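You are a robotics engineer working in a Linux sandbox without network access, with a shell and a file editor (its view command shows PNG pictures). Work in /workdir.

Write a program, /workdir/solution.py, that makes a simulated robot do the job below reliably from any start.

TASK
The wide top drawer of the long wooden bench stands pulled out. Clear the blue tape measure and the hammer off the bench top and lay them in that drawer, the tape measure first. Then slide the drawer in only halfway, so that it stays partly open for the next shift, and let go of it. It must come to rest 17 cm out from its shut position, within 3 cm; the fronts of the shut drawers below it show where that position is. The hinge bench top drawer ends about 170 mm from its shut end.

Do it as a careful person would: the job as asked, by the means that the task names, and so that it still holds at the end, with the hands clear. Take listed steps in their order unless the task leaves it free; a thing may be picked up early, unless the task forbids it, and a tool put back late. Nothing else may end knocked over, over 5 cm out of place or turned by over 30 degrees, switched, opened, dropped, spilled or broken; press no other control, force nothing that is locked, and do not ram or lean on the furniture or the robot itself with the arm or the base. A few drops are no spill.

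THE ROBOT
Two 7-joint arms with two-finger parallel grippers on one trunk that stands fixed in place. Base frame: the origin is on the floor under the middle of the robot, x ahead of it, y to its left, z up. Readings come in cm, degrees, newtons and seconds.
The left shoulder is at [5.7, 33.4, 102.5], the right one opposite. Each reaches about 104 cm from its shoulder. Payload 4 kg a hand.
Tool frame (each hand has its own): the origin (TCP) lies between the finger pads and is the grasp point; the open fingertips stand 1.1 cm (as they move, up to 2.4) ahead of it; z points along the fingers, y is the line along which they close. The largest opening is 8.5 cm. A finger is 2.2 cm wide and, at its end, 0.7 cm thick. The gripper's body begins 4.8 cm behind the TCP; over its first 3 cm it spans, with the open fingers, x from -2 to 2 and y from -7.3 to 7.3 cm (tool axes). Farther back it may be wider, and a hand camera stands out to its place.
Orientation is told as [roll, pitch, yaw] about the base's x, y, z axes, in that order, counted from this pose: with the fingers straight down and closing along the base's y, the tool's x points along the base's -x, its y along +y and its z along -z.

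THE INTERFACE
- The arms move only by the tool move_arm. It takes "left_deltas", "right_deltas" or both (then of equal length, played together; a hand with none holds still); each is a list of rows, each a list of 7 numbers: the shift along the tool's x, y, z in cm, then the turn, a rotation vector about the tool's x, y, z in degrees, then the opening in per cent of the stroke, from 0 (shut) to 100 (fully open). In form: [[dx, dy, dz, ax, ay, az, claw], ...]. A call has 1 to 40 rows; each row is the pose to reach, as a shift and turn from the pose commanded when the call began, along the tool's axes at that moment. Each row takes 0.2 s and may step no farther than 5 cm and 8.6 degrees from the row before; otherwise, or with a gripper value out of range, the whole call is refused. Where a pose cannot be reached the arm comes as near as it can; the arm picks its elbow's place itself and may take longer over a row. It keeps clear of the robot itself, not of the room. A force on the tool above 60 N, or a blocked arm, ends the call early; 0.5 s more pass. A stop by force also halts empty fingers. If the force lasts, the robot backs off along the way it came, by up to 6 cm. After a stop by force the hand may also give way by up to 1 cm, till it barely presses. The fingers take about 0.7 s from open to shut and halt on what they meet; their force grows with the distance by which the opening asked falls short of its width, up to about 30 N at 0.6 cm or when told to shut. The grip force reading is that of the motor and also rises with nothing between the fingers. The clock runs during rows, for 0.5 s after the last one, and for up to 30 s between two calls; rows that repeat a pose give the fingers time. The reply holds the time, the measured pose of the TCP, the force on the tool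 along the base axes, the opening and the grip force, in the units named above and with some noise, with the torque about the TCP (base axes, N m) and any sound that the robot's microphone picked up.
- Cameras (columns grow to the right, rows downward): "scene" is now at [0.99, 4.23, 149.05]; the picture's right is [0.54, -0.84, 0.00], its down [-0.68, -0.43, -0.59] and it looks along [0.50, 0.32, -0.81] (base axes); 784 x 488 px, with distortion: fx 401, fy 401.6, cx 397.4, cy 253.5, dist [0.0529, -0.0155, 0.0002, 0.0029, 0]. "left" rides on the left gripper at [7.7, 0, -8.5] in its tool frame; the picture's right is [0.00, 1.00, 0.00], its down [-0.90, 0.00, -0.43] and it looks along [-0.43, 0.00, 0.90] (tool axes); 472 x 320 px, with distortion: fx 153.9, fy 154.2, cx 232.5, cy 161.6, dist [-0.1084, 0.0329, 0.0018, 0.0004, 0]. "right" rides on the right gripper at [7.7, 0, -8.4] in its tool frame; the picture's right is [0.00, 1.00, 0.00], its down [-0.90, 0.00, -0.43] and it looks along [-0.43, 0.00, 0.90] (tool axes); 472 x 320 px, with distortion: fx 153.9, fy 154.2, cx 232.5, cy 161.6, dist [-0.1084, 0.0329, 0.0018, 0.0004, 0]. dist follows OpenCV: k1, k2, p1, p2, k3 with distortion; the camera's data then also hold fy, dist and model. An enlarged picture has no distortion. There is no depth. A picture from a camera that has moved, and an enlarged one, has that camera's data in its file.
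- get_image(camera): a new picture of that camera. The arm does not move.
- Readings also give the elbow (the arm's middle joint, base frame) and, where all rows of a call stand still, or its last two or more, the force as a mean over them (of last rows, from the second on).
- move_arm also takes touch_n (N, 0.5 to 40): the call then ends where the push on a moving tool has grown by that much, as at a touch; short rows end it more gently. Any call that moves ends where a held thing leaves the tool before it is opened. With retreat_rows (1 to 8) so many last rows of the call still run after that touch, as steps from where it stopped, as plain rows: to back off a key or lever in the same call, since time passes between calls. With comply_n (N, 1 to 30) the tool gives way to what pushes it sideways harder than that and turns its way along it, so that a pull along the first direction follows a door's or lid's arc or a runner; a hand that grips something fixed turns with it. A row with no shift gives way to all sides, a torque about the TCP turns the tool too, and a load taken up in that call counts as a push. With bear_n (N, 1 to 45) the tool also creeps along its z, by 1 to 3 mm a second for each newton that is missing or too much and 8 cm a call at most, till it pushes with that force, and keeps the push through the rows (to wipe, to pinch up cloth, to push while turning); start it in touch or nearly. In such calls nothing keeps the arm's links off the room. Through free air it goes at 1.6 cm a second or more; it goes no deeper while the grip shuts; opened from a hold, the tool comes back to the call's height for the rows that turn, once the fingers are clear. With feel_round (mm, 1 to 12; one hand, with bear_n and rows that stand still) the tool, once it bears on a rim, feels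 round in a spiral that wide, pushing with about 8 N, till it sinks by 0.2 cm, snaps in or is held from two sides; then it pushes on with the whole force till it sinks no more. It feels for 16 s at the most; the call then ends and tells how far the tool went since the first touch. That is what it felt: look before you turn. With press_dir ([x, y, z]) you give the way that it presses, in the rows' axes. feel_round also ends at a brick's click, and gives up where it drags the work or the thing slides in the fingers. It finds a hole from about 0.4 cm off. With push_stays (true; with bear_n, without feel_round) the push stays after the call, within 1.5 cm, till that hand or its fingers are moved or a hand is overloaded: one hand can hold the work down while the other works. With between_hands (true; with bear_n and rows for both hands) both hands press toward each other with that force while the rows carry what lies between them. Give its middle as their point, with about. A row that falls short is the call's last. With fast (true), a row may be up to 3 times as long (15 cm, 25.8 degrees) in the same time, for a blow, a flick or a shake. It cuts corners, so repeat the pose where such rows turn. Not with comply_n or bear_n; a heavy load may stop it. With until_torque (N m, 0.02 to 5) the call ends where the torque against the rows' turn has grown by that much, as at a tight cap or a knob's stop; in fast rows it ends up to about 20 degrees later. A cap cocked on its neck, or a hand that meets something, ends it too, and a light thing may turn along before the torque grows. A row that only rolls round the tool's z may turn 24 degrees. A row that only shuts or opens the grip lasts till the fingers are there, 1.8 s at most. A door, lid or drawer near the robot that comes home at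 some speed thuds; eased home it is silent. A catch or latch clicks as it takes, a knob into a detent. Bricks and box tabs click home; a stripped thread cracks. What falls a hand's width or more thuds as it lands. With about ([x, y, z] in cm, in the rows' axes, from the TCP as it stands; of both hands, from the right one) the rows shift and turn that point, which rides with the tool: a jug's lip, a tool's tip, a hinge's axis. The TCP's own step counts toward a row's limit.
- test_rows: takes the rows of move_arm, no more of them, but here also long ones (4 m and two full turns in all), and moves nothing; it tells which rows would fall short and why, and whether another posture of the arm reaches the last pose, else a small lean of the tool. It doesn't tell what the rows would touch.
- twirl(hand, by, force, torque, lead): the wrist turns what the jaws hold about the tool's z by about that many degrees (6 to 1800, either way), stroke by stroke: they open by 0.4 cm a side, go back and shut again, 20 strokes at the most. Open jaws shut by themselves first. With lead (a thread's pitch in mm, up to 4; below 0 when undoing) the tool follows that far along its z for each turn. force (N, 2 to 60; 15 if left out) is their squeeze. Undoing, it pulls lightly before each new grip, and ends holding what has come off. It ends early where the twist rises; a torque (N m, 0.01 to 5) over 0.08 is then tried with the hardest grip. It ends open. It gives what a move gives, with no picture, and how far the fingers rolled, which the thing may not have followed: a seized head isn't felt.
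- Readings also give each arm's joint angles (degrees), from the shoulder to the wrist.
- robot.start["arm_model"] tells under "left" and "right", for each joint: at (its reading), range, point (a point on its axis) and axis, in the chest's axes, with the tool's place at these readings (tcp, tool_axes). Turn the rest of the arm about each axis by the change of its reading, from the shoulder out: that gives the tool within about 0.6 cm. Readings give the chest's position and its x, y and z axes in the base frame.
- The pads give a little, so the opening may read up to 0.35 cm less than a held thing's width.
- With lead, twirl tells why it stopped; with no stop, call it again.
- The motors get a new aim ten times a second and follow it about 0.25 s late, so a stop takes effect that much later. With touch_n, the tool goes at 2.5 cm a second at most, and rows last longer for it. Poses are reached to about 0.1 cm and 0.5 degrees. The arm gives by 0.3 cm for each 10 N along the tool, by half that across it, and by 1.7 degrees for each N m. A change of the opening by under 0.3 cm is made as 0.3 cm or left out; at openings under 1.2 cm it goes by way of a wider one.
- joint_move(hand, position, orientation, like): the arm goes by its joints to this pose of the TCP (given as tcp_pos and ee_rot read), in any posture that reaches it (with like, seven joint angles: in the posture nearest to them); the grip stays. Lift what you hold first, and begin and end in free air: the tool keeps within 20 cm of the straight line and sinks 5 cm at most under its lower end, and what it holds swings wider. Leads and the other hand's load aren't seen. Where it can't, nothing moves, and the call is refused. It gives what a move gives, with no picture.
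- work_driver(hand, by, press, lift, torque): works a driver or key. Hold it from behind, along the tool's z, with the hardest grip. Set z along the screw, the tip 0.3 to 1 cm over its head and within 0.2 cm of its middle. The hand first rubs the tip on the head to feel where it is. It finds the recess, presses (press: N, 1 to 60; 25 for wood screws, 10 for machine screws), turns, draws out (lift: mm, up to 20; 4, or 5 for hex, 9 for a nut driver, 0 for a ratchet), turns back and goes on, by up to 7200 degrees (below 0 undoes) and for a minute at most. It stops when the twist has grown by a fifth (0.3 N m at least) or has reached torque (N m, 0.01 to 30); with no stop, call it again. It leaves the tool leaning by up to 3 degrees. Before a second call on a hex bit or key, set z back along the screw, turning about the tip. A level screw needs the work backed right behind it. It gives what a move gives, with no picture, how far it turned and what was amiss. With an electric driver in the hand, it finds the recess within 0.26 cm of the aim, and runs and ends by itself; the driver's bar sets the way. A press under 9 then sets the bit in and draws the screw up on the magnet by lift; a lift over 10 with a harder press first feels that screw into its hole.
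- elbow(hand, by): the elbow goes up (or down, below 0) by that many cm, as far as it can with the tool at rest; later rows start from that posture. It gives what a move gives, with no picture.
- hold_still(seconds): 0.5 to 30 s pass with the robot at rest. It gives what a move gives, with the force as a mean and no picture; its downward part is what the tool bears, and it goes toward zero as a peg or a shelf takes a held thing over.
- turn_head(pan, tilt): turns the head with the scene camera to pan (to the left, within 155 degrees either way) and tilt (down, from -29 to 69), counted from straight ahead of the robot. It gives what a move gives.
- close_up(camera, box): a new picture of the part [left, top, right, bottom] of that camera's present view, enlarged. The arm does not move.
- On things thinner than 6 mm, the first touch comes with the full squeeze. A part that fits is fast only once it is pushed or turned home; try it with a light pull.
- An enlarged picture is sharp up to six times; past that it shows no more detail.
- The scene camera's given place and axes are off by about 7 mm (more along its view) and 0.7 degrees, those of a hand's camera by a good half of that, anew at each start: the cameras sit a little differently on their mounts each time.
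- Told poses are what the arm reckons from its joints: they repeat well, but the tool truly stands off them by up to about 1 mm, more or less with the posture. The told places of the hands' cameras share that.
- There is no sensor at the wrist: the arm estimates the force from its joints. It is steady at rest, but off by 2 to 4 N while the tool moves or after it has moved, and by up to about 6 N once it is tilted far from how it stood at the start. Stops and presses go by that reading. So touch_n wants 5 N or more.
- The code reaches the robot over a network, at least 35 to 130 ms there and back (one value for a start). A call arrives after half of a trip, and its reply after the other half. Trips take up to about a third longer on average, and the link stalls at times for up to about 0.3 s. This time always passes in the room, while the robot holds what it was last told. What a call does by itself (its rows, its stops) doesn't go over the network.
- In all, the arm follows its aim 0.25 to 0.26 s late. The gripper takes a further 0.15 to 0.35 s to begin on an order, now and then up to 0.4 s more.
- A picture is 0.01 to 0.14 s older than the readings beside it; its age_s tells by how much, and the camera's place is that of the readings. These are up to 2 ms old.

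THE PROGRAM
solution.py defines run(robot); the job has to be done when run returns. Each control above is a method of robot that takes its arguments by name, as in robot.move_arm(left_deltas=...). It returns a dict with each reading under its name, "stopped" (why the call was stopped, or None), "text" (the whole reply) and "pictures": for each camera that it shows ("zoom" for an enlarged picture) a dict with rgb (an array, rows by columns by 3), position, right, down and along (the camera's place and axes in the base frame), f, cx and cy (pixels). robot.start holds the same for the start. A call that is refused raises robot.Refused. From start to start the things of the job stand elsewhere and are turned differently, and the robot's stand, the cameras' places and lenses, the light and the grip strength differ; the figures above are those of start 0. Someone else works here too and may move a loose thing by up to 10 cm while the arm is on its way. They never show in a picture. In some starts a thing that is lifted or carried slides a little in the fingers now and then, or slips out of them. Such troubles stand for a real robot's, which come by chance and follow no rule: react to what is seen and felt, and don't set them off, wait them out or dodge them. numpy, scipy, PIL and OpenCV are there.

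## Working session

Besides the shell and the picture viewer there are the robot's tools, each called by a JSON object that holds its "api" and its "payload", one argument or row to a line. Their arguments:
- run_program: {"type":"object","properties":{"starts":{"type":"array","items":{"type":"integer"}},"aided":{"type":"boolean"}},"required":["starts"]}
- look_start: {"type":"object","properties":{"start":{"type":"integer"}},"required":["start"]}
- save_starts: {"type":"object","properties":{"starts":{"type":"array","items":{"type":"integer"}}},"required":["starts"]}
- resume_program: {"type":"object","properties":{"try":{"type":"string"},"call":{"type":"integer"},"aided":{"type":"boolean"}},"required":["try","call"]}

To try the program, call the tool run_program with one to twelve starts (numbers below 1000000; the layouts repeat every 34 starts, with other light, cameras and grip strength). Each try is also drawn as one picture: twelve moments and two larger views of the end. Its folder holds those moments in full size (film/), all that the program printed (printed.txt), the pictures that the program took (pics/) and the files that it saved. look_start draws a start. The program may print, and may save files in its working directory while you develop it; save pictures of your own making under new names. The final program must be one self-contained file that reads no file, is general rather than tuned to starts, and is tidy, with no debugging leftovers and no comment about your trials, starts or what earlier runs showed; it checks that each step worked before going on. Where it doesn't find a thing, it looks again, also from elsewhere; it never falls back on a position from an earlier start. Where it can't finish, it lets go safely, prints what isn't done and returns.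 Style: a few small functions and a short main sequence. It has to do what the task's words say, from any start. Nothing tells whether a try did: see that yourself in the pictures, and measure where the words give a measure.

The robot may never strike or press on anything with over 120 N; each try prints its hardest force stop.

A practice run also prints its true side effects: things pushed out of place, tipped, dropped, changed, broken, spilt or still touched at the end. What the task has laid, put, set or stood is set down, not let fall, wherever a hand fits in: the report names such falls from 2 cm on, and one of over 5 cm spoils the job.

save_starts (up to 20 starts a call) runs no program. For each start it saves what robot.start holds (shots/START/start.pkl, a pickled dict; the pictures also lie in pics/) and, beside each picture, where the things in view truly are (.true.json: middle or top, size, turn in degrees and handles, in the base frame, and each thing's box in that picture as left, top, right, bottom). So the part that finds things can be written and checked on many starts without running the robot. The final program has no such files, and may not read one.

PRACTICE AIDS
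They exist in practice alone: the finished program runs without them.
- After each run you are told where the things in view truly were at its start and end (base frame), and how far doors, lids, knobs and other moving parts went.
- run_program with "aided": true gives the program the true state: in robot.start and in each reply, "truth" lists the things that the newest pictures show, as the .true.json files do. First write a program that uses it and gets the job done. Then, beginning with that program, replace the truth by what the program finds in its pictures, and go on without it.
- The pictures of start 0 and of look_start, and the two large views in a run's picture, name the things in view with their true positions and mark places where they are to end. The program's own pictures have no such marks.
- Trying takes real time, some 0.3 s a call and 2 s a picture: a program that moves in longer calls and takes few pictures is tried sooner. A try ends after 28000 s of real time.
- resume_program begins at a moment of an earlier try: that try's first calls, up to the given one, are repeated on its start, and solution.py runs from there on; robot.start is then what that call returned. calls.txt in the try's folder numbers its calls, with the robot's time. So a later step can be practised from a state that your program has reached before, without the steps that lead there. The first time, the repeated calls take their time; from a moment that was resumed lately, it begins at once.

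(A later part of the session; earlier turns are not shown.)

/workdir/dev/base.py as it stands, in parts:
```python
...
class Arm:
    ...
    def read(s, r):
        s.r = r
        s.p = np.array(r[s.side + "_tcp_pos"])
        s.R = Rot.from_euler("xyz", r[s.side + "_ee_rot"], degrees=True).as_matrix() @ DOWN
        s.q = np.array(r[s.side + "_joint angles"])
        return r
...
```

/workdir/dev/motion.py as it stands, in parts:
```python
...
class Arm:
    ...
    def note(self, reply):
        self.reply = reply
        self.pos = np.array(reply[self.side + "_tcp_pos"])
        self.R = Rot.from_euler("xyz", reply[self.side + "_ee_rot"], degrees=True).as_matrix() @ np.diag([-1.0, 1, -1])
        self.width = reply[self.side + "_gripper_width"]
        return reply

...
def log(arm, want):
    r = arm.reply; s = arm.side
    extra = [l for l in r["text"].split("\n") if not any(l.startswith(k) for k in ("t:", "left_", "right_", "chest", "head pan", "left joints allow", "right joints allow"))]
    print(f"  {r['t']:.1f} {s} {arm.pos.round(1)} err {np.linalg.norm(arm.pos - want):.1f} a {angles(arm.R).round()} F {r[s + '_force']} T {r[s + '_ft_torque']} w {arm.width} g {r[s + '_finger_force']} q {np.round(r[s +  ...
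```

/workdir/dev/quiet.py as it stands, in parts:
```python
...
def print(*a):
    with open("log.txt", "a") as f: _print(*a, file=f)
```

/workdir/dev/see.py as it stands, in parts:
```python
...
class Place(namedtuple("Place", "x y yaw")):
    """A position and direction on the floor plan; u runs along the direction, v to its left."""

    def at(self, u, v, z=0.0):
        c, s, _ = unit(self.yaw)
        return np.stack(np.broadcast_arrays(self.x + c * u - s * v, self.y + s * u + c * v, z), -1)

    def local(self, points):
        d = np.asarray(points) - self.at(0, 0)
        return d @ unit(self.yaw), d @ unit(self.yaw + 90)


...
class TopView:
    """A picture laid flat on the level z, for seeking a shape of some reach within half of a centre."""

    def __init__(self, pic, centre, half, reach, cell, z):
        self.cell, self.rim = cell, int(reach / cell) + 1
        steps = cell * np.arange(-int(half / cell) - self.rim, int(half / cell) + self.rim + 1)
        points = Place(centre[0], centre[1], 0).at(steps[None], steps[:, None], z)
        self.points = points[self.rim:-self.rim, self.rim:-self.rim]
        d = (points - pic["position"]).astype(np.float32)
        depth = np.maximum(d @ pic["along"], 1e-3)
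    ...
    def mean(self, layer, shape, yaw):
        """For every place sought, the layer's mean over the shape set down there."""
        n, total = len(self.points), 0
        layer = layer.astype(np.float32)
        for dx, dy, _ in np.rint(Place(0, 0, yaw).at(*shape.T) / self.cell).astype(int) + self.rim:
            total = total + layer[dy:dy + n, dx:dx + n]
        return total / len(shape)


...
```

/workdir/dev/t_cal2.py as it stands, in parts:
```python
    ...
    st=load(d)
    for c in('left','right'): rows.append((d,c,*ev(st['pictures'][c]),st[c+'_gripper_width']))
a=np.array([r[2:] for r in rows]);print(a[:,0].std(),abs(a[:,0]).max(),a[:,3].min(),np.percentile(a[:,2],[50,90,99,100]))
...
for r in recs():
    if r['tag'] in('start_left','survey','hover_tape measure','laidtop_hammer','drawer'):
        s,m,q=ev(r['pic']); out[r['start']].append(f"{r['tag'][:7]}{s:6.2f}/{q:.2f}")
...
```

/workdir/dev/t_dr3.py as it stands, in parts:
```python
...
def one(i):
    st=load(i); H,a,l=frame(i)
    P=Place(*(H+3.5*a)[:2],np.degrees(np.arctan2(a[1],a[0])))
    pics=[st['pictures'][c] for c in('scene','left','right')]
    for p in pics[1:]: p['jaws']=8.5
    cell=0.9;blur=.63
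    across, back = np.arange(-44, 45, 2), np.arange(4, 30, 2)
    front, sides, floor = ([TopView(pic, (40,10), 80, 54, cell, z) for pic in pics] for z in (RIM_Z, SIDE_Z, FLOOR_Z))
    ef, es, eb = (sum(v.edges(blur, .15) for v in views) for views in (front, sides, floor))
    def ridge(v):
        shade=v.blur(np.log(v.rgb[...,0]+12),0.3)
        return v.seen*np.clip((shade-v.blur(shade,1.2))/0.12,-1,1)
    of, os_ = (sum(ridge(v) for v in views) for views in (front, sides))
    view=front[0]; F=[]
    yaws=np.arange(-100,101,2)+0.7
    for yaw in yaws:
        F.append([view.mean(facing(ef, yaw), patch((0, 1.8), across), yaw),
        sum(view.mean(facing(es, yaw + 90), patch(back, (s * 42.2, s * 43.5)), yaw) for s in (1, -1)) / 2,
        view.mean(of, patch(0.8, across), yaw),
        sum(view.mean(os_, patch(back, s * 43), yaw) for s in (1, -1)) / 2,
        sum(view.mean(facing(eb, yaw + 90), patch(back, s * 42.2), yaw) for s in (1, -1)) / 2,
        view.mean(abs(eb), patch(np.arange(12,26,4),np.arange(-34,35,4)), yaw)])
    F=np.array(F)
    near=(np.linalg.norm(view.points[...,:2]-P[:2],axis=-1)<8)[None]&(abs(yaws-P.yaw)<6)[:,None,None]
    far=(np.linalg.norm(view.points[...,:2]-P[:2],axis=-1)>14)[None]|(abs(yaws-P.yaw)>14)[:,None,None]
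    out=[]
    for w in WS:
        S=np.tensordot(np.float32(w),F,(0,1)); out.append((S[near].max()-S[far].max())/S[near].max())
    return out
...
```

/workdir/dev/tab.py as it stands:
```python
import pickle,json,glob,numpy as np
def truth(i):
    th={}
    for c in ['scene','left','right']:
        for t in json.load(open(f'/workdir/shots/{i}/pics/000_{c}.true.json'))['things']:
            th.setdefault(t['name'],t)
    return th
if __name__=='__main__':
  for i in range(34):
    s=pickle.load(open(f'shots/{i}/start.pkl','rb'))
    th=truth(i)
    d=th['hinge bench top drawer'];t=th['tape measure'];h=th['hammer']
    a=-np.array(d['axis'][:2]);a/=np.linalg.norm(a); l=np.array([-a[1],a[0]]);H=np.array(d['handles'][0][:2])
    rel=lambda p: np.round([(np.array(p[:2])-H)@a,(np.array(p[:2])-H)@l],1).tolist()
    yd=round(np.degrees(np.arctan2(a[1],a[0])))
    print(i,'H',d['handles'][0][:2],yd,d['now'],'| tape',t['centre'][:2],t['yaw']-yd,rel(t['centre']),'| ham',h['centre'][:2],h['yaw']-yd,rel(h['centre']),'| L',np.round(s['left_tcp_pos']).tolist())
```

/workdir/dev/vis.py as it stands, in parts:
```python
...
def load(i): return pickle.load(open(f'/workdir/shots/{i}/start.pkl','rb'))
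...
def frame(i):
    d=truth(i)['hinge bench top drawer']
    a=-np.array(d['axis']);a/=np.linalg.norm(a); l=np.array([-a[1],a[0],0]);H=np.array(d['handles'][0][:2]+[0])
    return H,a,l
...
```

```bash
cd /workdir/dev; grep -h -o "a \[[^]]*\]" ../runs/006_start*/log.txt | sort | uniq -c | sort -k1 -n -r | head -40; cat > core.py <<'E'
"""Lay the tape measure and the hammer in the bench's open top drawer, then leave the drawer 17 cm out.

Lengths are in cm and angles in degrees, in the robot's base frame.
"""
from collections import namedtuple
from itertools import product

import cv2
import numpy as np
from scipy.spatial.transform import Rotation as Rot

OPENING = 17.0
BENCH_Z, RIM_Z, SIDE_Z, BAR_Z, FLOOR_Z = 90.0, 85.3, 83.5, 79.3, 73.2  # bench top; drawer's front, sides, handle, floor
OVERHANG = 1.5                         # of the bench top, beyond the shut fronts
BAR_OUT, WALL, INSIDE = 3.5, 2.8, 42.2  # the handle's stand-off, the front's thickness, half the drawer's inner width
UPPER_ARM, FOREARM, HAND = 42.1, 31.4, 31.0
HAND_POINTS = np.array([(x, s * y, z) for s in (1, -1) for x, y, z in (
    (0, 5, 0), (0, 7.3, -5), (10.5, 2.2, -9), (8, 4.5, -20), (-3.5, 3.5, -12), (-3.5, 3.5, -18), (-3.5, 3.5, -25))])
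UP = np.array([0.0, 0.0, 1.0])


class Trouble(Exception):
    """The job cannot go on."""


# ---------------------------------------------------------------- geometry

def unit(angle):
    return np.array([np.cos(np.radians(angle)), np.sin(np.radians(angle)), 0.0])


def bearing(vector):
    return np.degrees(np.arctan2(vector[1], vector[0]))


def wrap(angle):
    return (angle + 180) % 360 - 180


def attitude(heading, pitch=0.0, roll=0.0):
    """Tool axes with the camera's side toward heading, the fingers tipped that way by pitch and leftward by roll."""
    return Rot.from_euler("ZXY", [heading, roll, -pitch], degrees=True).as_matrix() * [1, -1, -1]


def patch(us, vs):
    return np.array(list(product(np.ravel(us), np.ravel(vs))), float)


class Place(namedtuple("Place", "x y yaw")):
    """A position and direction on the floor plan; u runs along the direction and v to its left."""

    def at(self, u, v, z=0.0):
        c, s, _ = unit(self.yaw)
        return np.stack(np.broadcast_arrays(self.x + c * u - s * v, self.y + s * u + c * v, z), -1)

    def moved(self, u, v, turn=0.0):
        return Place(*self.at(u, v)[:2], self.yaw + turn)

    def local(self, points):
        offset = points - self.at(0, 0)
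        return offset @ unit(self.yaw), offset @ unit(self.yaw + 90)

    def gap(self, other):
        return np.hypot(self.x - other.x, self.y - other.y)


class Drawer(namedtuple("Drawer", "edge out")):
    """The bench's edge over the drawer's middle, facing inward, and how far the front stands out from it."""

    def holds(self, points):
        u, v = self.edge.local(points)
        return np.all((u > -self.out) & (abs(v) < INSIDE + 2))

    def clears(self, points, contents, margin=3.0):
        """Whether the points keep off the bench top, the drawer's walls and the things in it."""
        u, v = self.edge.local(points)
        open_floor = (u > WALL - self.out + margin) & (abs(v) < INSIDE - margin)
        top = np.where(u > -margin, BENCH_Z + margin, np.where(open_floor, FLOOR_Z, RIM_Z + margin))
        for place in contents:
            top = np.maximum(top, (FLOOR_Z + 3.5 + margin) * (np.hypot(*place.local(points)) < 5 + margin))
        return np.all(points[:, 2] > top)


# ---------------------------------------------------------------- seeing

class TopView:
    """A picture laid flat on the level z, for seeking a shape of some reach within half of a centre."""

    def __init__(self, pic, centre, half, reach, cell, z):
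        self.cell, self.border = cell, int(reach / cell) + 1
        steps = cell * np.arange(-int(half / cell) - self.border, int(half / cell) + self.border + 1)
        points = Place(centre[0], centre[1], 0).at(steps[None], steps[:, None], z)
        self.points = points[self.border:-self.border, self.border:-self.border]
        rays = points - pic["position"]
        depth = np.maximum(rays @ pic["along"], 1e-3)
        x, y = (np.clip(rays @ pic[axis] / depth, -3, 3) for axis in ("right", "down"))
        k1, k2, p1, p2, k3 = pic.get("dist", np.zeros(5))
        r2 = x * x + y * y
        gain = 1 + r2 * (k1 + r2 * (k2 + r2 * k3))
        col = pic["cx"] + pic["f"] * (x * gain + 2 * p1 * x * y + p2 * (r2 + 2 * x * x))
        row = pic["cy"] + pic.get("fy", pic["f"]) * (y * gain + p1 * (r2 + 2 * y * y) + 2 * p2 * x * y)
        height, width = pic["rgb"].shape[:2]
        self.seen = (col > 1) & (col < width - 2) & (row > 1) & (row < height - 2) & (r2 < 4)
        if pic.get("on_hand"):  # the open jaws hide the picture's lower part
            self.seen &= y < np.interp(abs(x), [0.3, 0.31, 0.52, 0.72, 1.05, 2], [0.6, 0.1, 0.1, 0.36, 0.42, 1])
        self.rgb = cv2.remap(np.float32(pic["rgb"]), np.float32(col), np.float32(row), cv2.INTER_LINEAR,
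                             borderMode=cv2.BORDER_REPLICATE)

    def blur(self, layer, cm):
        return cv2.GaussianBlur(layer, (0, 0), cm / self.cell)

    def edges(self, blur, faint):
        """Edges as complex numbers: their strength (0 to 1), at twice the angle of their normal."""
        gy, gx = np.gradient(self.blur(np.log(self.rgb + 12), blur), self.cell, axis=(0, 1))
        slope = gx + 1j * gy
        return np.complex64(self.seen * (slope * slope).mean(2) / ((abs(slope) ** 2).mean(2) + faint ** 2))

    def ridges(self):
        """Narrow strips that are brighter (up to 1) or darker (down to -1) than their surroundings."""
        shade = self.blur(np.log(self.rgb[..., 0] + 12), 0.3)
        return self.seen * np.clip((shade - self.blur(shade, 1.2)) / 0.2, -1, 1)

    def mean(self, layer, shape, yaw):
        """For every place sought, the layer's mean over the shape set down there."""
        layer, n = np.float32(layer), len(self.points)
        corners = np.rint(Place(0, 0, yaw).at(*shape.T) / self.cell).astype(int) + self.border
        return sum(layer[y:y + n, x:x + n] for x, y, _ in corners) / len(shape)

    def best(self, rate, yaws):
        """The highest rating and its place."""
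        found = []
        for yaw in yaws:
            scores = rate(yaw)
            found.append((scores.max(), Place(*self.points.reshape(-1, 3)[scores.argmax(), :2], yaw)))
        return max(found)


def facing(edges, normal):
    return (edges * np.complex64(np.exp(-2j * np.radians(normal)))).real


def match_front(pics, centre, half, cell, yaws):
    """The middle of the drawer's front: a bright rim, with two side walls and a bare floor behind it."""
    across, back = np.arange(-44, 45, 2), np.arange(4, 30, 2)
    levels = [[TopView(pic, centre, half, 54, cell, z) for pic in pics] for z in (RIM_Z, SIDE_Z, FLOOR_Z)]
    front, sides, floor = (sum(view.edges(max(0.7 * cell, 0.3), 0.15) for view in views) for views in levels)
    rim, view = sum(view.ridges() for view in levels[0]), levels[0][0]
    return view.best(lambda yaw: view.mean(facing(front, yaw), patch((0, 1.6), across), yaw)
                     + view.mean(rim, patch((0.5, 1.1), across), yaw)
                     + view.mean(facing(sides, yaw + 90), patch(back, (-43.5, -42.4, 42.4, 43.5)), yaw)
                     - view.mean(abs(floor), patch(back[4:11:2], across[5:-5:2]), yaw), yaws)


def match_edge(pic, front):
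    """The bench top's edge: a line behind the drawer's front that runs on past both of its sides."""
    view = TopView(pic, front.at(26, 0), 18, 60, 0.25, BENCH_Z)
    edges, on_axis = facing(view.edges(0.3, 0.1), front.yaw), abs(front.local(view.points)[1]) < 0.25
    spans = np.arange(-38, 39), np.r_[-58:-46, 47:59]
    return view.best(lambda yaw: on_axis * sum(view.mean(edges, patch(0, vs), yaw) for vs in spans), [front.yaw])


def tape_outline(grow):
    """The case round its middle: a half circle, and a flat base on its left."""
    r = 3.55 + grow
    arc = [r * unit(angle)[:2] for angle in range(180, 361, 12)]
    return np.vstack([arc, patch((-r, r), (0.9, 1.8, 2.7)), patch(np.linspace(-r, r, 11), r)])


def match_tape(pic, centre, half, cell, yaws, level):
    """The tape measure: blue just inside its outline, and not blue just outside it."""
    view, below = (TopView(pic, centre, half, 6, cell, level + z) for z in (3.3, 0.3))
    top, bottom = (v.seen * np.clip(2 * v.blur(np.log((v.rgb[..., 2] + 10) / (v.rgb[..., 0] + 10)), 0.15) + 0.6, 0, 1)
                   for v in (view, below))
    footprint = np.minimum(top, bottom)
    return view.best(lambda yaw: view.mean(top, tape_outline(-0.35), yaw)
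                     - view.mean(footprint, tape_outline(0.35), yaw), yaws)


def match_hammer(pic, centre, half, cell, yaws, level):
    """The hammer's balance point, facing its head: a steel bar across the end of a wooden handle."""
    view = TopView(pic, centre, half, 25, cell, level + 1.4)
    warmth = view.blur(view.rgb[..., 0] - view.rgb[..., 2], 0.15)
    ground = cv2.morphologyEx(warmth, cv2.MORPH_CLOSE, np.ones((int(5 / cell) | 1,) * 2))
    steel = view.seen * np.clip((ground - warmth) / np.maximum(ground, 30) / 0.7, 0, 1)
    wood = view.seen * np.clip(warmth / (view.rgb[..., 0] + 5) / 0.15 - 0.7, 0, 1)
    edges = view.edges(0.2, 0.2)

    def rate(yaw):
        def mean(layer, us, vs, share=0.6):
            shape = patch(us, vs)
            return view.mean(layer, shape, yaw) / np.maximum(view.mean(view.seen, shape, yaw), share)

        def both(layer, us, vs, share=0.6):
            return np.minimum(mean(layer, us, vs, share), mean(layer, us, np.negative(vs), share))

        lines = facing(edges, yaw + 90)
        head = (both(steel, (3.8, 4.4, 5), (1.5, 2.5, 3.5, 4.4)) - 0.5 * mean(steel, (1.6, 7.2), (-4.5, -3.2, 3.2, 4.5))
                - 0.3 * mean(steel, (3.8, 5), (-6.8, 6.8)))
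        neck, shaft = (both(lines, us, (0.7, 1.1, 1.5), share) - 0.7 * mean(lines, us, (-3.2, 3.2), share).clip(0)
                       for us, share in ((np.arange(-5.6, 2, 1.5), 0.5), (np.arange(-23.6, -7, 2.5), 0.3)))
        wooden = mean(wood, np.arange(-23, 2, 2), (-0.8, 0.8), 0.2)
        return head.clip(0) * np.sqrt(neck.clip(0) * (shaft + 0.1).clip(0.05)) * wooden ** 2
    return view.best(rate, yaws)


def camera_shift(pic):
    """How far to the right of its told place a hand camera sits, from the mirror symmetry of the fingers."""
    top, first = int(pic["cy"] + 0.12 * pic["f"]), int(2 * pic["cx"]) - 40
    dark = cv2.GaussianBlur(np.exp(pic["rgb"][top:top + 35, :, 0] / -60.0), (0, 0), 0.8)
    mirror = sum(np.convolve(row, -row) for row in np.gradient(dark, axis=1))
    return 12 * (pic["cx"] - (first + mirror[first:first + 81].argmax()) / 2) / pic["f"]


# sure: the least rating that counts; middle: the height of the grip; claw: the opening to come with
Thing = namedtuple("Thing", "name match sure middle width claw rolls outline")
TAPE = Thing("tape measure", match_tape, 0.62, 1.7, 7.1, 100, (0,), tape_outline(0.5))
HAMMER = Thing("hammer", match_hammer, 0.12, 1.3, 2.4, 65, range(-20, 21, 5),
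               np.vstack([patch(np.arange(-25, 3, 3), (-1.6, 1.6)), patch((3, 6), (-5.6, 0, 5.6))]))


# ---------------------------------------------------------------- moving

class Arm:
    """One arm, with its last readings. A pose is a position and a matrix of tool axes."""

    def __init__(self, robot, side):
        self.robot, self.side, self.claw = robot, side, 100
        self.sign = 1 if side == "left" else -1
        self.shoulder = np.array([5.7, 33.4 * self.sign, 102.5])
        self.home = np.array([28.0, 48.0 * self.sign, 115.0]), attitude(30 * self.sign)
        self.shift = camera_shift(robot.start["pictures"][side])
        self.note(robot.start)

    def note(self, reply):
        self.pos = np.array(reply[self.side + "_tcp_pos"])
        self.R = Rot.from_euler("xyz", reply[self.side + "_ee_rot"], degrees=True).as_matrix() * [-1, 1, -1]
        self.width = reply[self.side + "_gripper_width"]

    def picture(self, wide=False):
        if wide:
            pic = self.robot.get_image(camera=self.side)["pictures"][self.side]
        else:
            pic = self.robot.close_up(camera=self.side, box=[66, 10, 406, 240])["pictures"]["zoom"]
        return dict(pic, position=pic["position"] + self.shift * np.array(pic["right"]), on_hand=True)

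    def posture(self, pos, R):
        """The joint angles for a pose, with the elbow up; None where the wrist is too near or too far."""
        to_wrist = pos - HAND * R[:, 2] - self.shoulder
        span, azimuth = np.linalg.norm(to_wrist), bearing(to_wrist)
        if not 28 < span < 71.5:
            return None
        lift = np.arccos(to_wrist[2] / span) - np.arccos((UPPER_ARM**2 + span**2 - FOREARM**2) / (2 * UPPER_ARM * span))
        bend = np.arccos((span**2 - UPPER_ARM**2 - FOREARM**2) / (2 * UPPER_ARM * FOREARM))
        forearm, normal = np.sin(lift + bend) * unit(azimuth) + np.cos(lift + bend) * UP, unit(azimuth + 90)
        hinge = np.cross(forearm, R[:, 2])
        twist = np.arctan2(np.cross(normal, hinge) @ forearm, normal @ hinge)
        spin = np.arctan2(-hinge @ R[:, 0], -hinge @ R[:, 1])
        angles = np.degrees([np.radians(azimuth), lift, 0, bend, twist, np.arccos(forearm @ R[:, 2]), spin])
        return angles * [-self.sign, 1, 1, 1, self.sign, 1, self.sign]

    def reaches(self, *poses):
        postures = (self.posture(*pose) for pose in poses)
        return all(q is not None and abs(q[4]) < 110 and 15 < q[5] < 112 and abs(q[6]) < 155 for q in postures)

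    def path(self, poses, step=4.0, turn=7.0):
        """Short steps from the first pose through the others, turning the way that avoids the wrist's stop."""
        knots, steps = [], []
        for pos, R in poses:
            heading, roll, pitch = Rot.from_matrix(R * [1, -1, -1]).as_euler("ZXY", degrees=True)
            azimuth = bearing(pos - HAND * R[:, 2] - self.shoulder)
            knots.append(np.array([*pos, azimuth + wrap(heading - azimuth), -pitch, roll]))
        for a, b in zip(knots, knots[1:]):
            count = int(max(np.linalg.norm((b - a)[:3]) / step, np.linalg.norm((b - a)[3:]) / turn)) + 1
            steps += [(knot[:3], attitude(*knot[3:])) for knot in np.linspace(a, b, count + 1)[1:]]
        return steps

    def move(self, *poses, step=4.0, turn=7.0, **options):
        """Go through the poses, and tell whether the hand got to the last one."""
        steps = self.path([(self.pos, self.R), *poses], step, turn)
        for first in range(0, len(steps), 40):
            rows = [[*self.R.T @ (pos - self.pos), *Rot.from_matrix(self.R.T @ R).as_rotvec(degrees=True), self.claw]
                    for pos, R in steps[first:first + 40]]
            reply = self.robot.move_arm(**{self.side + "_deltas": np.array(rows).tolist()}, **options)
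            self.note(reply)
            if reply["stopped"]:
                break
        return np.linalg.norm(self.pos - steps[-1][0]) < 0.6

    def grip(self, claw):
        if claw != self.claw:
            self.claw = claw
            self.note(self.robot.move_arm(**{self.side + "_deltas": [[0] * 6 + [claw]] * 4}))

    def holds(self, width):
        return self.claw == 0 and abs(self.width - width) < 0.8

    def unwind(self):
        """Go home by the joints, into the posture that all other moves start from."""
        pos, R = self.home
        turned = Rot.from_matrix(R * [-1, 1, -1]).as_euler("xyz", degrees=True)
        self.note(self.robot.joint_move(hand=self.side, position=pos.tolist(), orientation=turned.tolist(),
                                        like=self.posture(pos, R).tolist()))

    def park(self):
        if np.linalg.norm(self.pos - self.home[0]) > 2:
            self.move(self.home)

    def set_down(self, z):
        """Lower what the hand holds until it is borne, which should be at about the height z."""
        for force in (6, 10):
            if self.pos[2] > z + 1:
                self.move((self.pos + (z - 1.5 - self.pos[2]) * UP, self.R), step=0.5, touch_n=force)

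    def withdraw(self, claw):
        """Open the jaws, draw them out along the fingers, and rise clear of the bench."""
        self.grip(claw)
        pos, R = backed((self.pos, self.R), 8)
        self.move((pos, R), (pos + max(BENCH_Z + 10 - pos[2], 0) * UP, R))
        self.grip(100)


def backed(pose, distance):
    return pose[0] - distance * pose[1][:, 2], pose[1]


def nearest(arms, point):
    """The arm that is nearer to the point, with the other one out of its way."""
    arm, other = sorted(arms, key=lambda arm: np.linalg.norm(arm.shoulder - point))
    other.park()
    return arm


def look_from(arms, place, z, pitch, wide=False):
    """A picture from over the place, or from as near to it as a hand gets."""
    pos, R = place.at(0, 0, z), attitude(place.yaw, pitch)
    arm = nearest(arms, pos)
    for share in np.arange(0, 1, 0.05):
        pose = pos + share * (arm.home[0] - pos), R
        if arm.reaches(pose):
            arm.move(pose)
            break
    return arm.picture(wide)


# ---------------------------------------------------------------- the drawer

def measure_drawer(arms, edge):
    """The drawer as seen from over a guess of the bench's edge, or None."""
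    pic = look_from(arms, edge.moved(-11, 0), 110, 0, wide=True)
    rating, front = match_front([pic], edge.at(-24, 0), 18, 0.25, edge.yaw + np.arange(-5, 5.1, 0.5))
    strength, edge = match_edge(pic, front)
    return Drawer(edge, edge.gap(front)) if rating > 1.1 and strength > 0.5 else None


def find_drawer(robot, arms):
    start = robot.start["pictures"]
    pics = [start["scene"]] + [dict(start[arm.side], on_hand=True) for arm in arms]
    for pan in (40, 0, -40, None):
        front = match_front(pics, (40, 0), 85, 0.9, range(-100, 101, 2))[1]
        drawer = measure_drawer(arms, front.moved(30, 0))
        if drawer or pan is None:
            break
        robot.turn_head(pan=pan, tilt=50)
        pics += [robot.get_image(camera="scene")["pictures"]["scene"]] + [arm.picture(wide=True) for arm in arms]
    if not drawer:
        raise Trouble("the open drawer was not found")
    return drawer


def push_by_handle(arms, drawer, distance):
    bar = drawer.edge.at(-drawer.out - BAR_OUT, 0, BAR_Z)
    arm = nearest(arms, bar)
    for slant, side in product((45, 55, 65), (1, -1)):
        R = attitude(drawer.edge.yaw + 90 * side, 0, -slant * side)
        grasp = backed((bar, R), 0.9)
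        before, pushed = backed(grasp, 9), (grasp[0] + distance * unit(drawer.edge.yaw), R)
        if arm.reaches(before, grasp, pushed):
            break
    else:
        raise Trouble("the drawer's handle is out of reach")
    arm.move((before[0] + 15 * UP, R), before)
    arm.grip(45)
    arm.move(grasp, touch_n=8)
    arm.grip(0)
    if arm.holds(1.2):
        arm.move(pushed, step=0.5, touch_n=25)
    arm.withdraw(45)


def slide_in(arms, drawer):
    for _ in range(6):
        seen = measure_drawer(arms, drawer.edge) or measure_drawer(arms, drawer.edge.moved(-4, -8))
        if not seen:
            raise Trouble("the drawer's opening could not be measured")
        excess = seen.out + OVERHANG - OPENING
        if abs(excess) < 1.5:
            return
        push_by_handle(arms, seen, excess)
    raise Trouble("the drawer would not come to rest at its opening")


# ---------------------------------------------------------------- the things

def sight(pic, thing, level, centre, half):
    """The thing's place on this level in the picture, or None."""
    rating, place = thing.match(pic, centre, half, 0.35, range(0, 360, 4), level)
    if rating > thing.sure:
        return thing.match(pic, place, 1, 0.12, place.yaw + np.arange(-6, 7, 1.5), level)[1]
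    return None


def seek(arms, drawer, thing, expected):
    """The thing's place and level, on the bench or in the drawer; the expected level is looked at first."""
    over_bench = [(-5, v, 115, 30) for v in (-20, 15, -50)]
    over_drawer = [(-18, -15, 105, 15), (-18, 15, 105, 15), (-30, -15, 102, 45)]
    views = (over_bench, over_drawer) if expected == BENCH_Z else (over_drawer, over_bench)
    for u, v, z, pitch in (view for pair in zip(*views) for view in pair):
        pic = look_from(arms, drawer.edge.moved(u, v), z, pitch)
        for level in (BENCH_Z, FLOOR_Z):
            place = sight(pic, thing, level, drawer.edge.at(0, v), 45)
            if place:
                ray = place.at(0, 0, level) - pic["position"]
                behind_edge = drawer.edge.local(place.at(0, 0, level) + ray * (BENCH_Z - level) / ray[2])[0] > -1
                if behind_edge == (level == BENCH_Z):
                    return place, level
    raise Trouble(f"the {thing.name} was not found")


def hand_pose(thing, place, level, lean):
    """The hand's pose for holding a thing that lies at this place, with the fingertips just off the ground."""
    turn, pitch, roll = lean
    R = attitude(place.yaw + turn, pitch, roll)
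    tips = [(1.1, gap / 2 + 0.7, np.sqrt(5.7**2 - (gap / 2 - 0.6)**2) - 3.3) for gap in (thing.width, 0.085 * thing.claw)]
    height = 0.3 + max(tips @ abs(R[2]))
    return place.at(0, 0, level + thing.middle) + R[:, 2] * (height - thing.middle) / R[2, 2], R


def route(drawer, thing, grasp, spot, lean):
    """From the grasp to just over the spot. The thing is turned over the bench, and never crosses the floor."""
    lifted, R = backed(grasp, 8)
    over_spot, turned = hand_pose(thing, spot, BENCH_Z + 8, lean)
    over_bench = over_spot + (6 - drawer.edge.local(spot.at(0, 0))[0]) * unit(drawer.edge.yaw)
    return [(lifted, R), (np.append(lifted[:2], over_spot[2]), R), (over_bench, turned), (over_spot, turned),
            hand_pose(thing, spot, FLOOR_Z + 2.5, lean)]


def plan(arm, drawer, thing, place, level, contents):
    """The most upright lean of the hand that takes the thing to a free spot in the drawer, and that spot."""
    def fits(pose, *more):
        return arm.reaches(pose) and drawer.clears(np.vstack([pose[0] + HAND_POINTS @ pose[1].T, *more]), contents)

    leans = sorted(product((0, 180), range(0, 51, 5), thing.rolls), key=lambda lean: lean[1] + 3 * abs(lean[2]))
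    middle = (WALL - drawer.out) / 2
    spots = [(abs(off), drawer.edge.moved(middle + off, v, turn))
             for off, v, turn in product((0, -3, 3), range(-32, 33, 4), range(0, 360, 15))]
    spots.sort(key=lambda s: 3 * s[0] + np.linalg.norm(s[1].at(0, 0) - arm.shoulder * [1, 1, 0])
               + 0.1 * abs(wrap(s[1].yaw - place.yaw)))
    spots = [spot for _, spot in spots if drawer.clears(spot.at(*thing.outline.T, FLOOR_Z + 1), contents)]
    for lean in leans:
        grasp = hand_pose(thing, place, level, lean)
        if arm.reaches(grasp, backed(grasp, 10)) and (level == BENCH_Z or fits(grasp)):
            for spot in spots:
                if fits(hand_pose(thing, spot, FLOOR_Z, lean)) and \
                        arm.reaches(*arm.path(route(drawer, thing, grasp, spot, lean), 8, 20)):
                    return lean, spot
    raise Trouble(f"the {thing.name} lies out of reach")


def pick(arm, thing, place, level, lean, heights):
    """Come down on the thing, looking again at each of the heights, and grip it. Tells whether it is held."""
    pos, R = backed(hand_pose(thing, place, level, lean), heights[0])
    arm.move((np.append(pos[:2], max(pos[2], BENCH_Z + 9)), R))
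    for height in heights:
        arm.move(backed(hand_pose(thing, place, level, lean), height))
        seen = sight(arm.picture(), thing, level, place, 3)
        if not seen or seen.gap(place) > 2.5 or abs(wrap(seen.yaw - place.yaw)) > 15:
            return False
        if height == heights[0]:
            place = seen
    arm.grip(thing.claw)
    grasp = hand_pose(thing, place, level, lean)
    if arm.move(backed(grasp, 4)) and arm.move(grasp, step=0.5, touch_n=7):
        arm.grip(0)
    return arm.holds(thing.width)


def stow(arms, drawer, thing, contents):
    """Lay the thing in the drawer, and return the place where it is then seen to lie."""
    expected, last = BENCH_Z, None
    for _ in range(10):
        place, level = seek(arms, drawer, thing, expected)
        if level == FLOOR_Z and drawer.holds(place.at(*thing.outline.T)):
            return place
        arm = nearest(arms, place.at(0, 0, level))
        lean, spot = plan(arm, drawer, thing, place, level, contents)
        unmoved, last, expected = last and last.gap(place) < 1, place, BENCH_Z
        if pick(arm, thing, place, level, lean, (10,) if unmoved else (10, 4.5)):
            arm.move(*route(drawer, thing, (arm.pos, arm.R), spot, lean), step=2, turn=5)
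            if arm.holds(thing.width):
                arm.set_down(hand_pose(thing, spot, FLOOR_Z, lean)[0][2])
                expected = FLOOR_Z
        arm.withdraw(thing.claw)
    raise Trouble(f"the {thing.name} could not be carried over")


# ---------------------------------------------------------------- the job

def run(robot):
    arms = [Arm(robot, "left"), Arm(robot, "right")]
    to_do = ["lay the tape measure in the drawer", "lay the hammer in the drawer", "slide the drawer in halfway"]
    try:
        for arm in arms:
            arm.unwind()
        drawer, contents = find_drawer(robot, arms), []
        for thing in (TAPE, HAMMER):
            contents.append(stow(arms, drawer, thing, contents))
            to_do.pop(0)
        slide_in(arms, drawer)
    except (Trouble, robot.Refused) as why:
        print(f"Stopped: {why}. Not done: {'; '.join(to_do)}.")
        for arm in arms:
            if arm.claw == 0:
                arm.set_down(FLOOR_Z + 2)
                arm.withdraw(100)
E
cat > t_post.py <<'E'
import core, motion, numpy as np, pickle
class Rb: start=pickle.load(open('/workdir/shots/0/start.pkl','rb'))
for side in('left','right'):
    a=core.Arm(Rb,side);b=motion.Arm(Rb,side);s=a.sign
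    for p,R in (a.home,(np.array([60,20*s,95.]),core.attitude(70,20,-10))):
        print(a.posture(p,R).round(1),(b.posture(p,R)*[-s,1,1,1,s,1,s]).round(1))
    print(abs(a.R-b.R).max())
E
python t_post.py
```

```text
     25 a [60. -0.  0.]
     25 a [60.  0.  0.]
     22 a [ 90.   0. -45.]
     19 a [60. -0. -0.]
     13 a [ 90.  -0. -45.]
     11 a [60.  5. -0.]
     11 a [60.  5.  0.]
     11 a [ 91.  -1. -45.]
      9 a [ 90.   5. -10.]
      8 a [60.  0. -0.]
      8 a [-0. 30.  0.]
      8 a [ 91.  -0. -45.]
      7 a [-0. 20. -0.]
      6 a [90.  5. 15.]
      6 a [90.  0. 20.]
      6 a [15. 10.  0.]
      6 a [-30.   0.   0.]
      6 a [-0. 20.  0.]
      5 a [30. -0. -0.]
      5 a [15. 10. -0.]
      5 a [-84.   5.  15.]
      4 a [90. -0. -0.]
      4 a [90. -0.  0.]
      4 a [30. -0.  0.]
      4 a [-88.   0.  20.]
      4 a [-0. 30. -0.]
      4 a [ 0. 30.  0.]
      3 a [90.  5. -0.]
      3 a [90.  5.  0.]
      3 a [24. 30.  0.]
      3 a [15.  5. -0.]
      3 a [15.  0.  0.]
      3 a [-90.  30.  -0.]
      3 a [-90.  30.   0.]
      3 a [-90.   0.  20.]
      3 a [-44.   0.  -0.]
      3 a [ 8. -0. -0.]
      3 a [ 0. 20. -0.]
      2 a [92. -0.  0.]
      2 a [92.  0. -0.]
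[-33.2  -6.4   0.   93.4  -0.   93.    3.2] [-33.2  -6.4   0.   93.4  -0.   93.    3.2]
[  25.2   32.7    0.    84.2   24.9   57.6 -109.5] [  25.2   32.7    0.    84.2   24.9   57.6 -109.5]
0.0
[-33.2  -6.4   0.   93.4   0.   93.    3.2] [-33.2  -6.4   0.   93.4   0.   93.    3.2]
[  6.4  27.3   0.   93.8 -20.1  42.8  78.2] [  6.4  27.3   0.   93.8 -20.1  42.8  78.2]
0.0
```

```bash
cd /workdir/dev; cat > t_plan.py <<'E'
import core, numpy as np, pickle, time, sys
from core import *
from vis import frame
from tab import truth
from multiprocessing import Pool
class Rb: start=pickle.load(open('/workdir/shots/0/start.pkl','rb'))
arms=[Arm(Rb,'left'),Arm(Rb,'right')]
near=lambda p:min(arms,key=lambda a:np.linalg.norm(a.shoulder-p))
def one(i):
    H,a,l=frame(i);th=truth(i)
    dr=Drawer(Place(*(H+35*a)[:2],bearing(a)),31.5)
    t=th['tape measure'];h=th['hammer']
    T=Place(*t['centre'][:2],t['yaw']);M=Place(*h['centre'][:2],h['yaw']).moved(9.5,0.3)
    out=f"{i:2d} "
    t0=time.time()
    def pl(thing,p,c):
        try: return plan(near(p.at(0,0,90)),dr,thing,p,90,c)
        except Trouble: return None
    lean,spot=pl(TAPE,T,[]);f=lambda lean,spot:f"{lean} {np.round(dr.edge.local(spot.at(0,0))).tolist()} {wrap(spot.yaw-dr.edge.yaw):.0f}"
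    out+=f"tape {f(lean,spot)} "
    r=pl(HAMMER,M,[spot]);out+=f"| ham at {M.x:.0f},{M.y:.0f},{M.yaw:.0f}: {f(*r) if r else None} {time.time()-t0:.1f}s |"
    for thing,P,c in((TAPE,T,[]),(HAMMER,M,[spot])):
        for ang in (0,45,-45,90,-90):
            d=10*unit(dr.edge.yaw+ang);r=pl(thing,Place(P.x+d[0],P.y+d[1],P.yaw),c)
            out+=f" {r[0][1]}/{r[0][2]}" if r else " XXX"
        out+=" |"
    return out
with Pool(2) as p:
    for o in p.map(one,range(34)): print(o)
E
time OMP_NUM_THREADS=1 python t_plan.py
```

```text
 0 tape (180, 5, 0) [-14.0, -32.0] -120 | ham at 84,37,0: (0, 20, 0) [-11.0, -16.0] -60 0.3s | 25/0 20/0 20/0 10/0 0/0 | 35/0 35/0 30/0 20/0 20/0 |
 1 tape (0, 0, 0) [-14.0, -28.0] -120 | ham at 74,51,90: (0, 0, -10) [-14.0, 4.0] 75 0.2s | 5/0 5/0 0/0 0/0 0/0 | 10/-20 5/-20 10/-15 10/-10 0/-10 |
 2 tape (0, 0, 0) [-14.0, -28.0] -120 | ham at 80,28,-88: (0, 0, 15) [-14.0, 4.0] -75 0.2s | 15/0 10/0 5/0 0/0 0/0 | XXX XXX XXX 0/15 5/15 |
 3 tape (0, 0, 0) [-14.0, -24.0] -120 | ham at 68,45,-88: (0, 0, 0) [-14.0, -8.0] -90 0.2s | 0/0 0/0 0/0 0/0 0/0 | 0/15 5/-10 0/10 10/0 0/0 |
 4 tape (0, 0, 0) [-14.0, -28.0] -120 | ham at 79,30,-11: (0, 15, 0) [-14.0, -12.0] -75 0.2s | 15/0 10/0 5/0 0/0 0/0 | 30/0 25/0 25/0 15/0 15/0 |
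 5 tape (0, 0, 0) [-14.0, -28.0] -120 | ham at 79,28,-11: (0, 15, 0) [-14.0, -12.0] -75 0.2s | 15/0 10/0 5/0 0/0 0/0 | 30/0 25/0 25/0 15/0 15/0 |
 6 tape (0, 0, 0) [-14.0, -28.0] -120 | ham at 79,23,-12: (0, 15, 0) [-14.0, -12.0] -75 0.2s | 15/0 10/0 5/0 0/0 0/0 | 30/0 25/0 25/0 15/0 20/0 |
 7 tape (0, 0, 0) [-14.0, -28.0] -120 | ham at 79,33,3: (0, 15, 0) [-14.0, -12.0] -75 0.2s | 15/0 10/0 5/0 0/0 0/0 | 30/0 25/0 25/0 15/0 15/0 |
 8 tape (0, 0, 0) [-14.0, -28.0] -120 | ham at 78,34,-87: (0, 0, 15) [-14.0, 4.0] -75 0.2s | 15/0 10/0 5/0 0/0 0/0 | XXX XXX 5/20 0/15 0/15 |
 9 tape (180, 10, 0) [-14.0, -32.0] -120 | ham at 66,-39,-44: (180, 5, -5) [-14.0, -16.0] -75 0.5s | 15/0 20/0 5/0 20/0 0/0 | 25/0 25/0 25/0 25/0 10/0 |
10 tape (0, 0, 0) [-14.0, -28.0] -120 | ham at 79,31,-91: (0, 0, 15) [-14.0, -0.0] -75 0.2s | 15/0 15/0 10/0 5/0 0/0 | XXX XXX XXX 0/15 0/15 |
11 tape (0, 0, 0) [-14.0, -28.0] -120 | ham at 73,49,93: (0, 0, -10) [-14.0, 4.0] 105 0.2s | 5/0 5/0 0/0 0/0 0/0 | 0/-20 0/-20 0/-15 5/-10 0/-5 |
12 tape (0, 0, 0) [-14.0, -28.0] -120 | ham at 72,51,89: (0, 5, -5) [-14.0, 4.0] 75 0.2s | 5/0 5/0 0/0 0/0 0/0 | 0/-20 10/-15 0/-15 15/-5 0/-5 |
13 tape (0, 0, 0) [-14.0, -24.0] -120 | ham at 69,39,8: (0, 0, 0) [-14.0, -8.0] -75 0.2s | 0/0 0/0 0/0 0/0 0/0 | 15/0 10/0 10/0 5/0 0/0 |
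14 tape (0, 0, 0) [-14.0, -28.0] -120 | ham at 79,21,-1: (0, 15, 0) [-14.0, -12.0] -75 0.2s | 15/0 10/0 5/0 0/0 0/0 | 30/0 25/0 30/0 15/0 20/0 |
15 tape (180, 5, 0) [-14.0, -32.0] -120 | ham at 82,29,-90: (0, 0, 20) [-14.0, -0.0] -75 0.2s | 25/0 20/0 20/0 10/0 0/0 | XXX XXX XXX 0/20 0/20 |
16 tape (0, 0, 0) [-14.0, -28.0] -120 | ham at 72,53,92: (0, 10, -5) [-14.0, 4.0] 105 0.2s | 5/0 5/0 0/0 0/0 0/0 | 0/-20 0/-20 0/-15 5/-10 0/-5 |
17 tape (0, 0, 0) [-14.0, -28.0] -120 | ham at 74,28,-14: (0, 10, 0) [-14.0, -12.0] -75 0.2s | 5/0 5/0 0/0 0/0 0/0 | 20/0 20/0 20/0 10/0 10/0 |
18 tape (0, 0, 0) [-14.0, -28.0] -120 | ham at 77,21,-89: (0, 10, 10) [-14.0, -12.0] -90 0.2s | 15/0 10/0 5/0 0/0 0/0 | XXX 0/20 10/20 0/10 0/15 |
19 tape (0, 0, 0) [-14.0, -28.0] -120 | ham at 79,24,-89: (0, 0, 15) [-14.0, 4.0] -75 0.2s | 15/0 10/0 5/0 0/0 0/0 | XXX XXX XXX 0/15 0/15 |
20 tape (0, 0, 0) [-14.0, -24.0] -120 | ham at 68,31,-90: (0, 0, 0) [-14.0, -8.0] -90 0.2s | 0/0 0/0 0/0 0/0 0/0 | 0/15 0/10 0/10 0/0 0/0 |
21 tape (0, 0, 0) [-14.0, -28.0] -120 | ham at 74,28,-91: (0, 5, 5) [-14.0, -12.0] -90 0.2s | 5/0 5/0 0/0 0/0 0/0 | 0/20 0/15 5/15 0/5 0/10 |
22 tape (0, 0, 0) [-14.0, -28.0] -120 | ham at 80,28,-12: (0, 15, 0) [-14.0, -12.0] -75 0.2s | 15/0 10/0 5/0 0/0 0/0 | 30/0 25/0 25/0 15/0 20/0 |
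23 tape (0, 0, 0) [-14.0, -28.0] -120 | ham at 73,53,90: (0, 0, -10) [-14.0, 4.0] 75 0.2s | 5/0 5/0 0/0 0/0 0/0 | 5/-20 5/-20 0/-15 35/0 0/-5 |
24 tape (0, 0, 0) [-14.0, -28.0] -120 | ham at 79,24,-84: (0, 0, 15) [-14.0, 4.0] -75 0.2s | 15/0 10/0 5/0 0/0 0/0 | XXX XXX 30/20 0/15 5/15 |
25 tape (0, 0, 0) [-14.0, -28.0] -120 | ham at 73,32,-93: (0, 0, 5) [-14.0, -12.0] -90 0.2s | 5/0 5/0 0/0 0/0 0/0 | 0/20 0/15 0/15 0/5 5/5 |
26 tape (180, 5, 0) [-14.0, -32.0] -120 | ham at 84,32,24: (0, 25, 0) [-14.0, -0.0] 75 0.2s | 25/0 20/0 20/0 10/0 0/0 | 40/0 35/0 40/0 20/0 25/0 |
27 tape (0, 0, 0) [-14.0, -28.0] -120 | ham at 74,34,8: (0, 10, 0) [-14.0, -12.0] -75 0.2s | 5/0 5/0 0/0 0/0 0/0 | 20/0 20/0 20/0 10/0 10/0 |
28 tape (0, 0, 0) [-14.0, -28.0] -120 | ham at 68,35,-165: (180, 0, 0) [-14.0, -12.0] -105 0.2s | 5/0 5/0 0/0 0/0 0/0 | 15/0 10/0 10/0 0/0 0/0 |
29 tape (0, 0, 0) [-14.0, -28.0] -120 | ham at 73,30,-165: (180, 5, 0) [-14.0, -12.0] -105 0.2s | 15/0 10/0 5/0 0/0 0/0 | 20/0 15/0 20/0 5/0 10/0 |
30 tape (0, 0, 0) [-14.0, -28.0] -120 | ham at 73,30,-165: (180, 5, 0) [-14.0, -12.0] -105 0.2s | 15/0 10/0 5/0 0/0 0/0 | 20/0 15/0 20/0 5/0 10/0 |
31 tape (0, 0, 0) [-14.0, -28.0] -120 | ham at 73,30,-165: (180, 5, 0) [-14.0, -12.0] -105 0.2s | 15/0 10/0 5/0 0/0 0/0 | 20/0 15/0 20/0 5/0 10/0 |
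32 tape (0, 0, 0) [-14.0, -28.0] -120 | ham at 73,30,-165: (180, 5, 0) [-14.0, -12.0] -105 0.2s | 15/0 10/0 5/0 0/0 0/0 | 20/0 15/0 20/0 5/0 10/0 |
33 tape (0, 0, 0) [-14.0, -28.0] -120 | ham at 73,30,-165: (180, 5, 0) [-14.0, -12.0] -105 0.2s | 15/0 10/0 5/0 0/0 0/0 | 20/0 15/0 20/0 5/0 10/0 |
real	0m20.630s
user	0m37.402s
sys	0m0.067s
```

```bash
cd /workdir/dev; python - <<'E'
s=open('core.py').read()
a=s.index("    leans = sorted(");b=s.index("    for lean in leans:")
s=s[:a]+'''    def bother(spot):
        off_middle = abs(drawer.edge.local(spot.at(*thing.outline.T))[0] - middle).mean()
        return 5 * off_middle + np.hypot(*spot.local(arm.shoulder)) + 0.1 * abs(wrap(spot.yaw - place.yaw))

    middle = (WALL - drawer.out) / 2
    spots = (drawer.edge.moved(middle + u, v, turn) for u, v, turn in product((0, -3, 3), range(-32, 33, 4), range(0, 360, 15)))
    spots = sorted((spot for spot in spots if drawer.clears(spot.at(*thing.outline.T, FLOOR_Z + 1), contents)), key=bother)
    leans = sorted(product((0, 180), range(0, 51, 5), thing.rolls), key=lambda lean: lean[1] + 3 * abs(lean[2]))
'''+s[b:]
open('core.py','w').write(s)
E
cat > wrap.py <<'E'


# ======== development wrapper
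import pickle, traceback, time
REC = []; STATE = dict(truth=None, t=0)
def log(*a):
    with open("log.txt", "a") as f: print(f"{STATE['t']:6.1f}", *a, file=f)
def true(name):
    return next((t for t in STATE["truth"] or [] if t["name"] == name), None)
def true_place(name):
    t = true(name)
    if not t: return None, None
    p = Place(*t["centre"][:2], t["yaw"])
    return (p.moved(9.5, 0.3) if name == "hammer" else p), t["centre"][2]
class Proxy:
    def __init__(s, r): s.r = r; s.start = r.start; s.Refused = r.Refused; STATE["truth"] = r.start.get("truth")
    def __getattr__(s, name):
        def call(**kw):
            r = getattr(s.r, name)(**kw)
            if r.get("pictures"): STATE["truth"] = r.get("truth")
            if "t" in r: STATE["t"] = r["t"]
            if name in ("move_arm", "joint_move"):
                sd = kw.get("hand") or ("left" if "left_deltas" in kw else "right")
                R = Rot.from_euler("xyz", r[sd + "_ee_rot"], degrees=True).as_matrix() * [-1, 1, -1]
                h, ro, p = Rot.from_matrix(R * [1, -1, -1]).as_euler("ZXY", degrees=True)
                extra = [l for l in r["text"].split("\n") if not any(l.startswith(k) for k in ("t:", "left_", "right_", "chest", "head pan", "left joints allow", "right joints allow"))]
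                log(f"   {sd[0]} n{len(kw.get(sd + '_deltas', []))} {np.round(r[sd + '_tcp_pos'], 1).tolist()} a[{h:.0f},{-p:.0f},{ro:.0f}] F{r[sd + '_force']} T{r[sd + '_ft_torque']} w {r[sd + '_gripper_width']} q{np.round(r[sd + '_joint angles']).astype(int).tolist()}", extra or "")
            return r
        return call
def traced(name, show):
    f = globals()[name]
    def g(*a, **k):
        out = f(*a, **k); show(out, *a, **k); return out
    globals()[name] = g
_picture = Arm.picture
def picture(self, wide=False):
    import sys
    pic = _picture(self, wide)
    fr = sys._getframe(1); tag = fr.f_code.co_name
    if tag == "look_from": tag = fr.f_back.f_code.co_name
    if tag == "pick": tag += str(fr.f_locals["height"])
    f2 = fr
    while f2 and "thing" not in f2.f_locals: f2 = f2.f_back
    REC.append(dict(tag=tag, thing=f2.f_locals["thing"].name if f2 else None, pic=pic, truth=STATE["truth"], t=STATE["t"]))
    return pic
Arm.picture = picture
def spy(thing):
    def match(pic, centre, half, cell, yaws, level):
        rating, place = thing.match(pic, centre, half, cell, yaws, level)
        tp, z = true_place(thing.name)
        err = f"err {np.round(tp.local(place.at(0, 0)), 2).tolist()} {wrap(place.yaw - tp.yaw):.0f} z {z}" if tp else "no truth"
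        log("MATCH", REC[-1]["tag"], thing.name, "fine" if half <= 1 else "coarse", level, f"{rating:.2f}", np.round(place, 1).tolist(), err)
        return rating, place
    return thing._replace(match=match)
TAPE, HAMMER = spy(TAPE), spy(HAMMER)
def show_front(out, pics, *a):
    d = true("hinge bench top drawer"); err = ""
    if d:
        ax = -np.array(d["axis"]); P = Place(*(np.array(d["handles"][0]) + 3.5 * ax)[:2], bearing(ax))
        err = f"err {np.round(P.local(out[1].at(0, 0)), 1).tolist()} {out[1].yaw - P.yaw:.1f} now {d['now']}"
    log("FRONT", len(pics), f"{out[0]:.2f}", err)
traced("match_front", show_front)
traced("match_edge", lambda out, pic, front: log("EDGE", f"{out[0]:.2f} opening {out[1].gap(front) + 1.5:.1f}"))
traced("plan", lambda out, arm, drawer, *a: log("PLAN", arm.side, out[0], np.round(drawer.edge.local(out[1].at(0, 0))).tolist(), round(wrap(out[1].yaw - drawer.edge.yaw))))
traced("pick", lambda out, *a: log("PICK", a[1].name, out))
traced("stow", lambda out, *a: log("STOWED", a[2].name))
_run = run
def run(robot):
    try:
        _run(Proxy(robot))
        log("END", time.process_time())
    except Exception:
        log(traceback.format_exc()); raise
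    finally:
        pickle.dump(REC, open("rec2.pkl", "wb"))
E
cat core.py wrap.py > ../solution.py; python -c "import sys; sys.path.insert(0,'..'); import solution"
```

```text
(no output)
```

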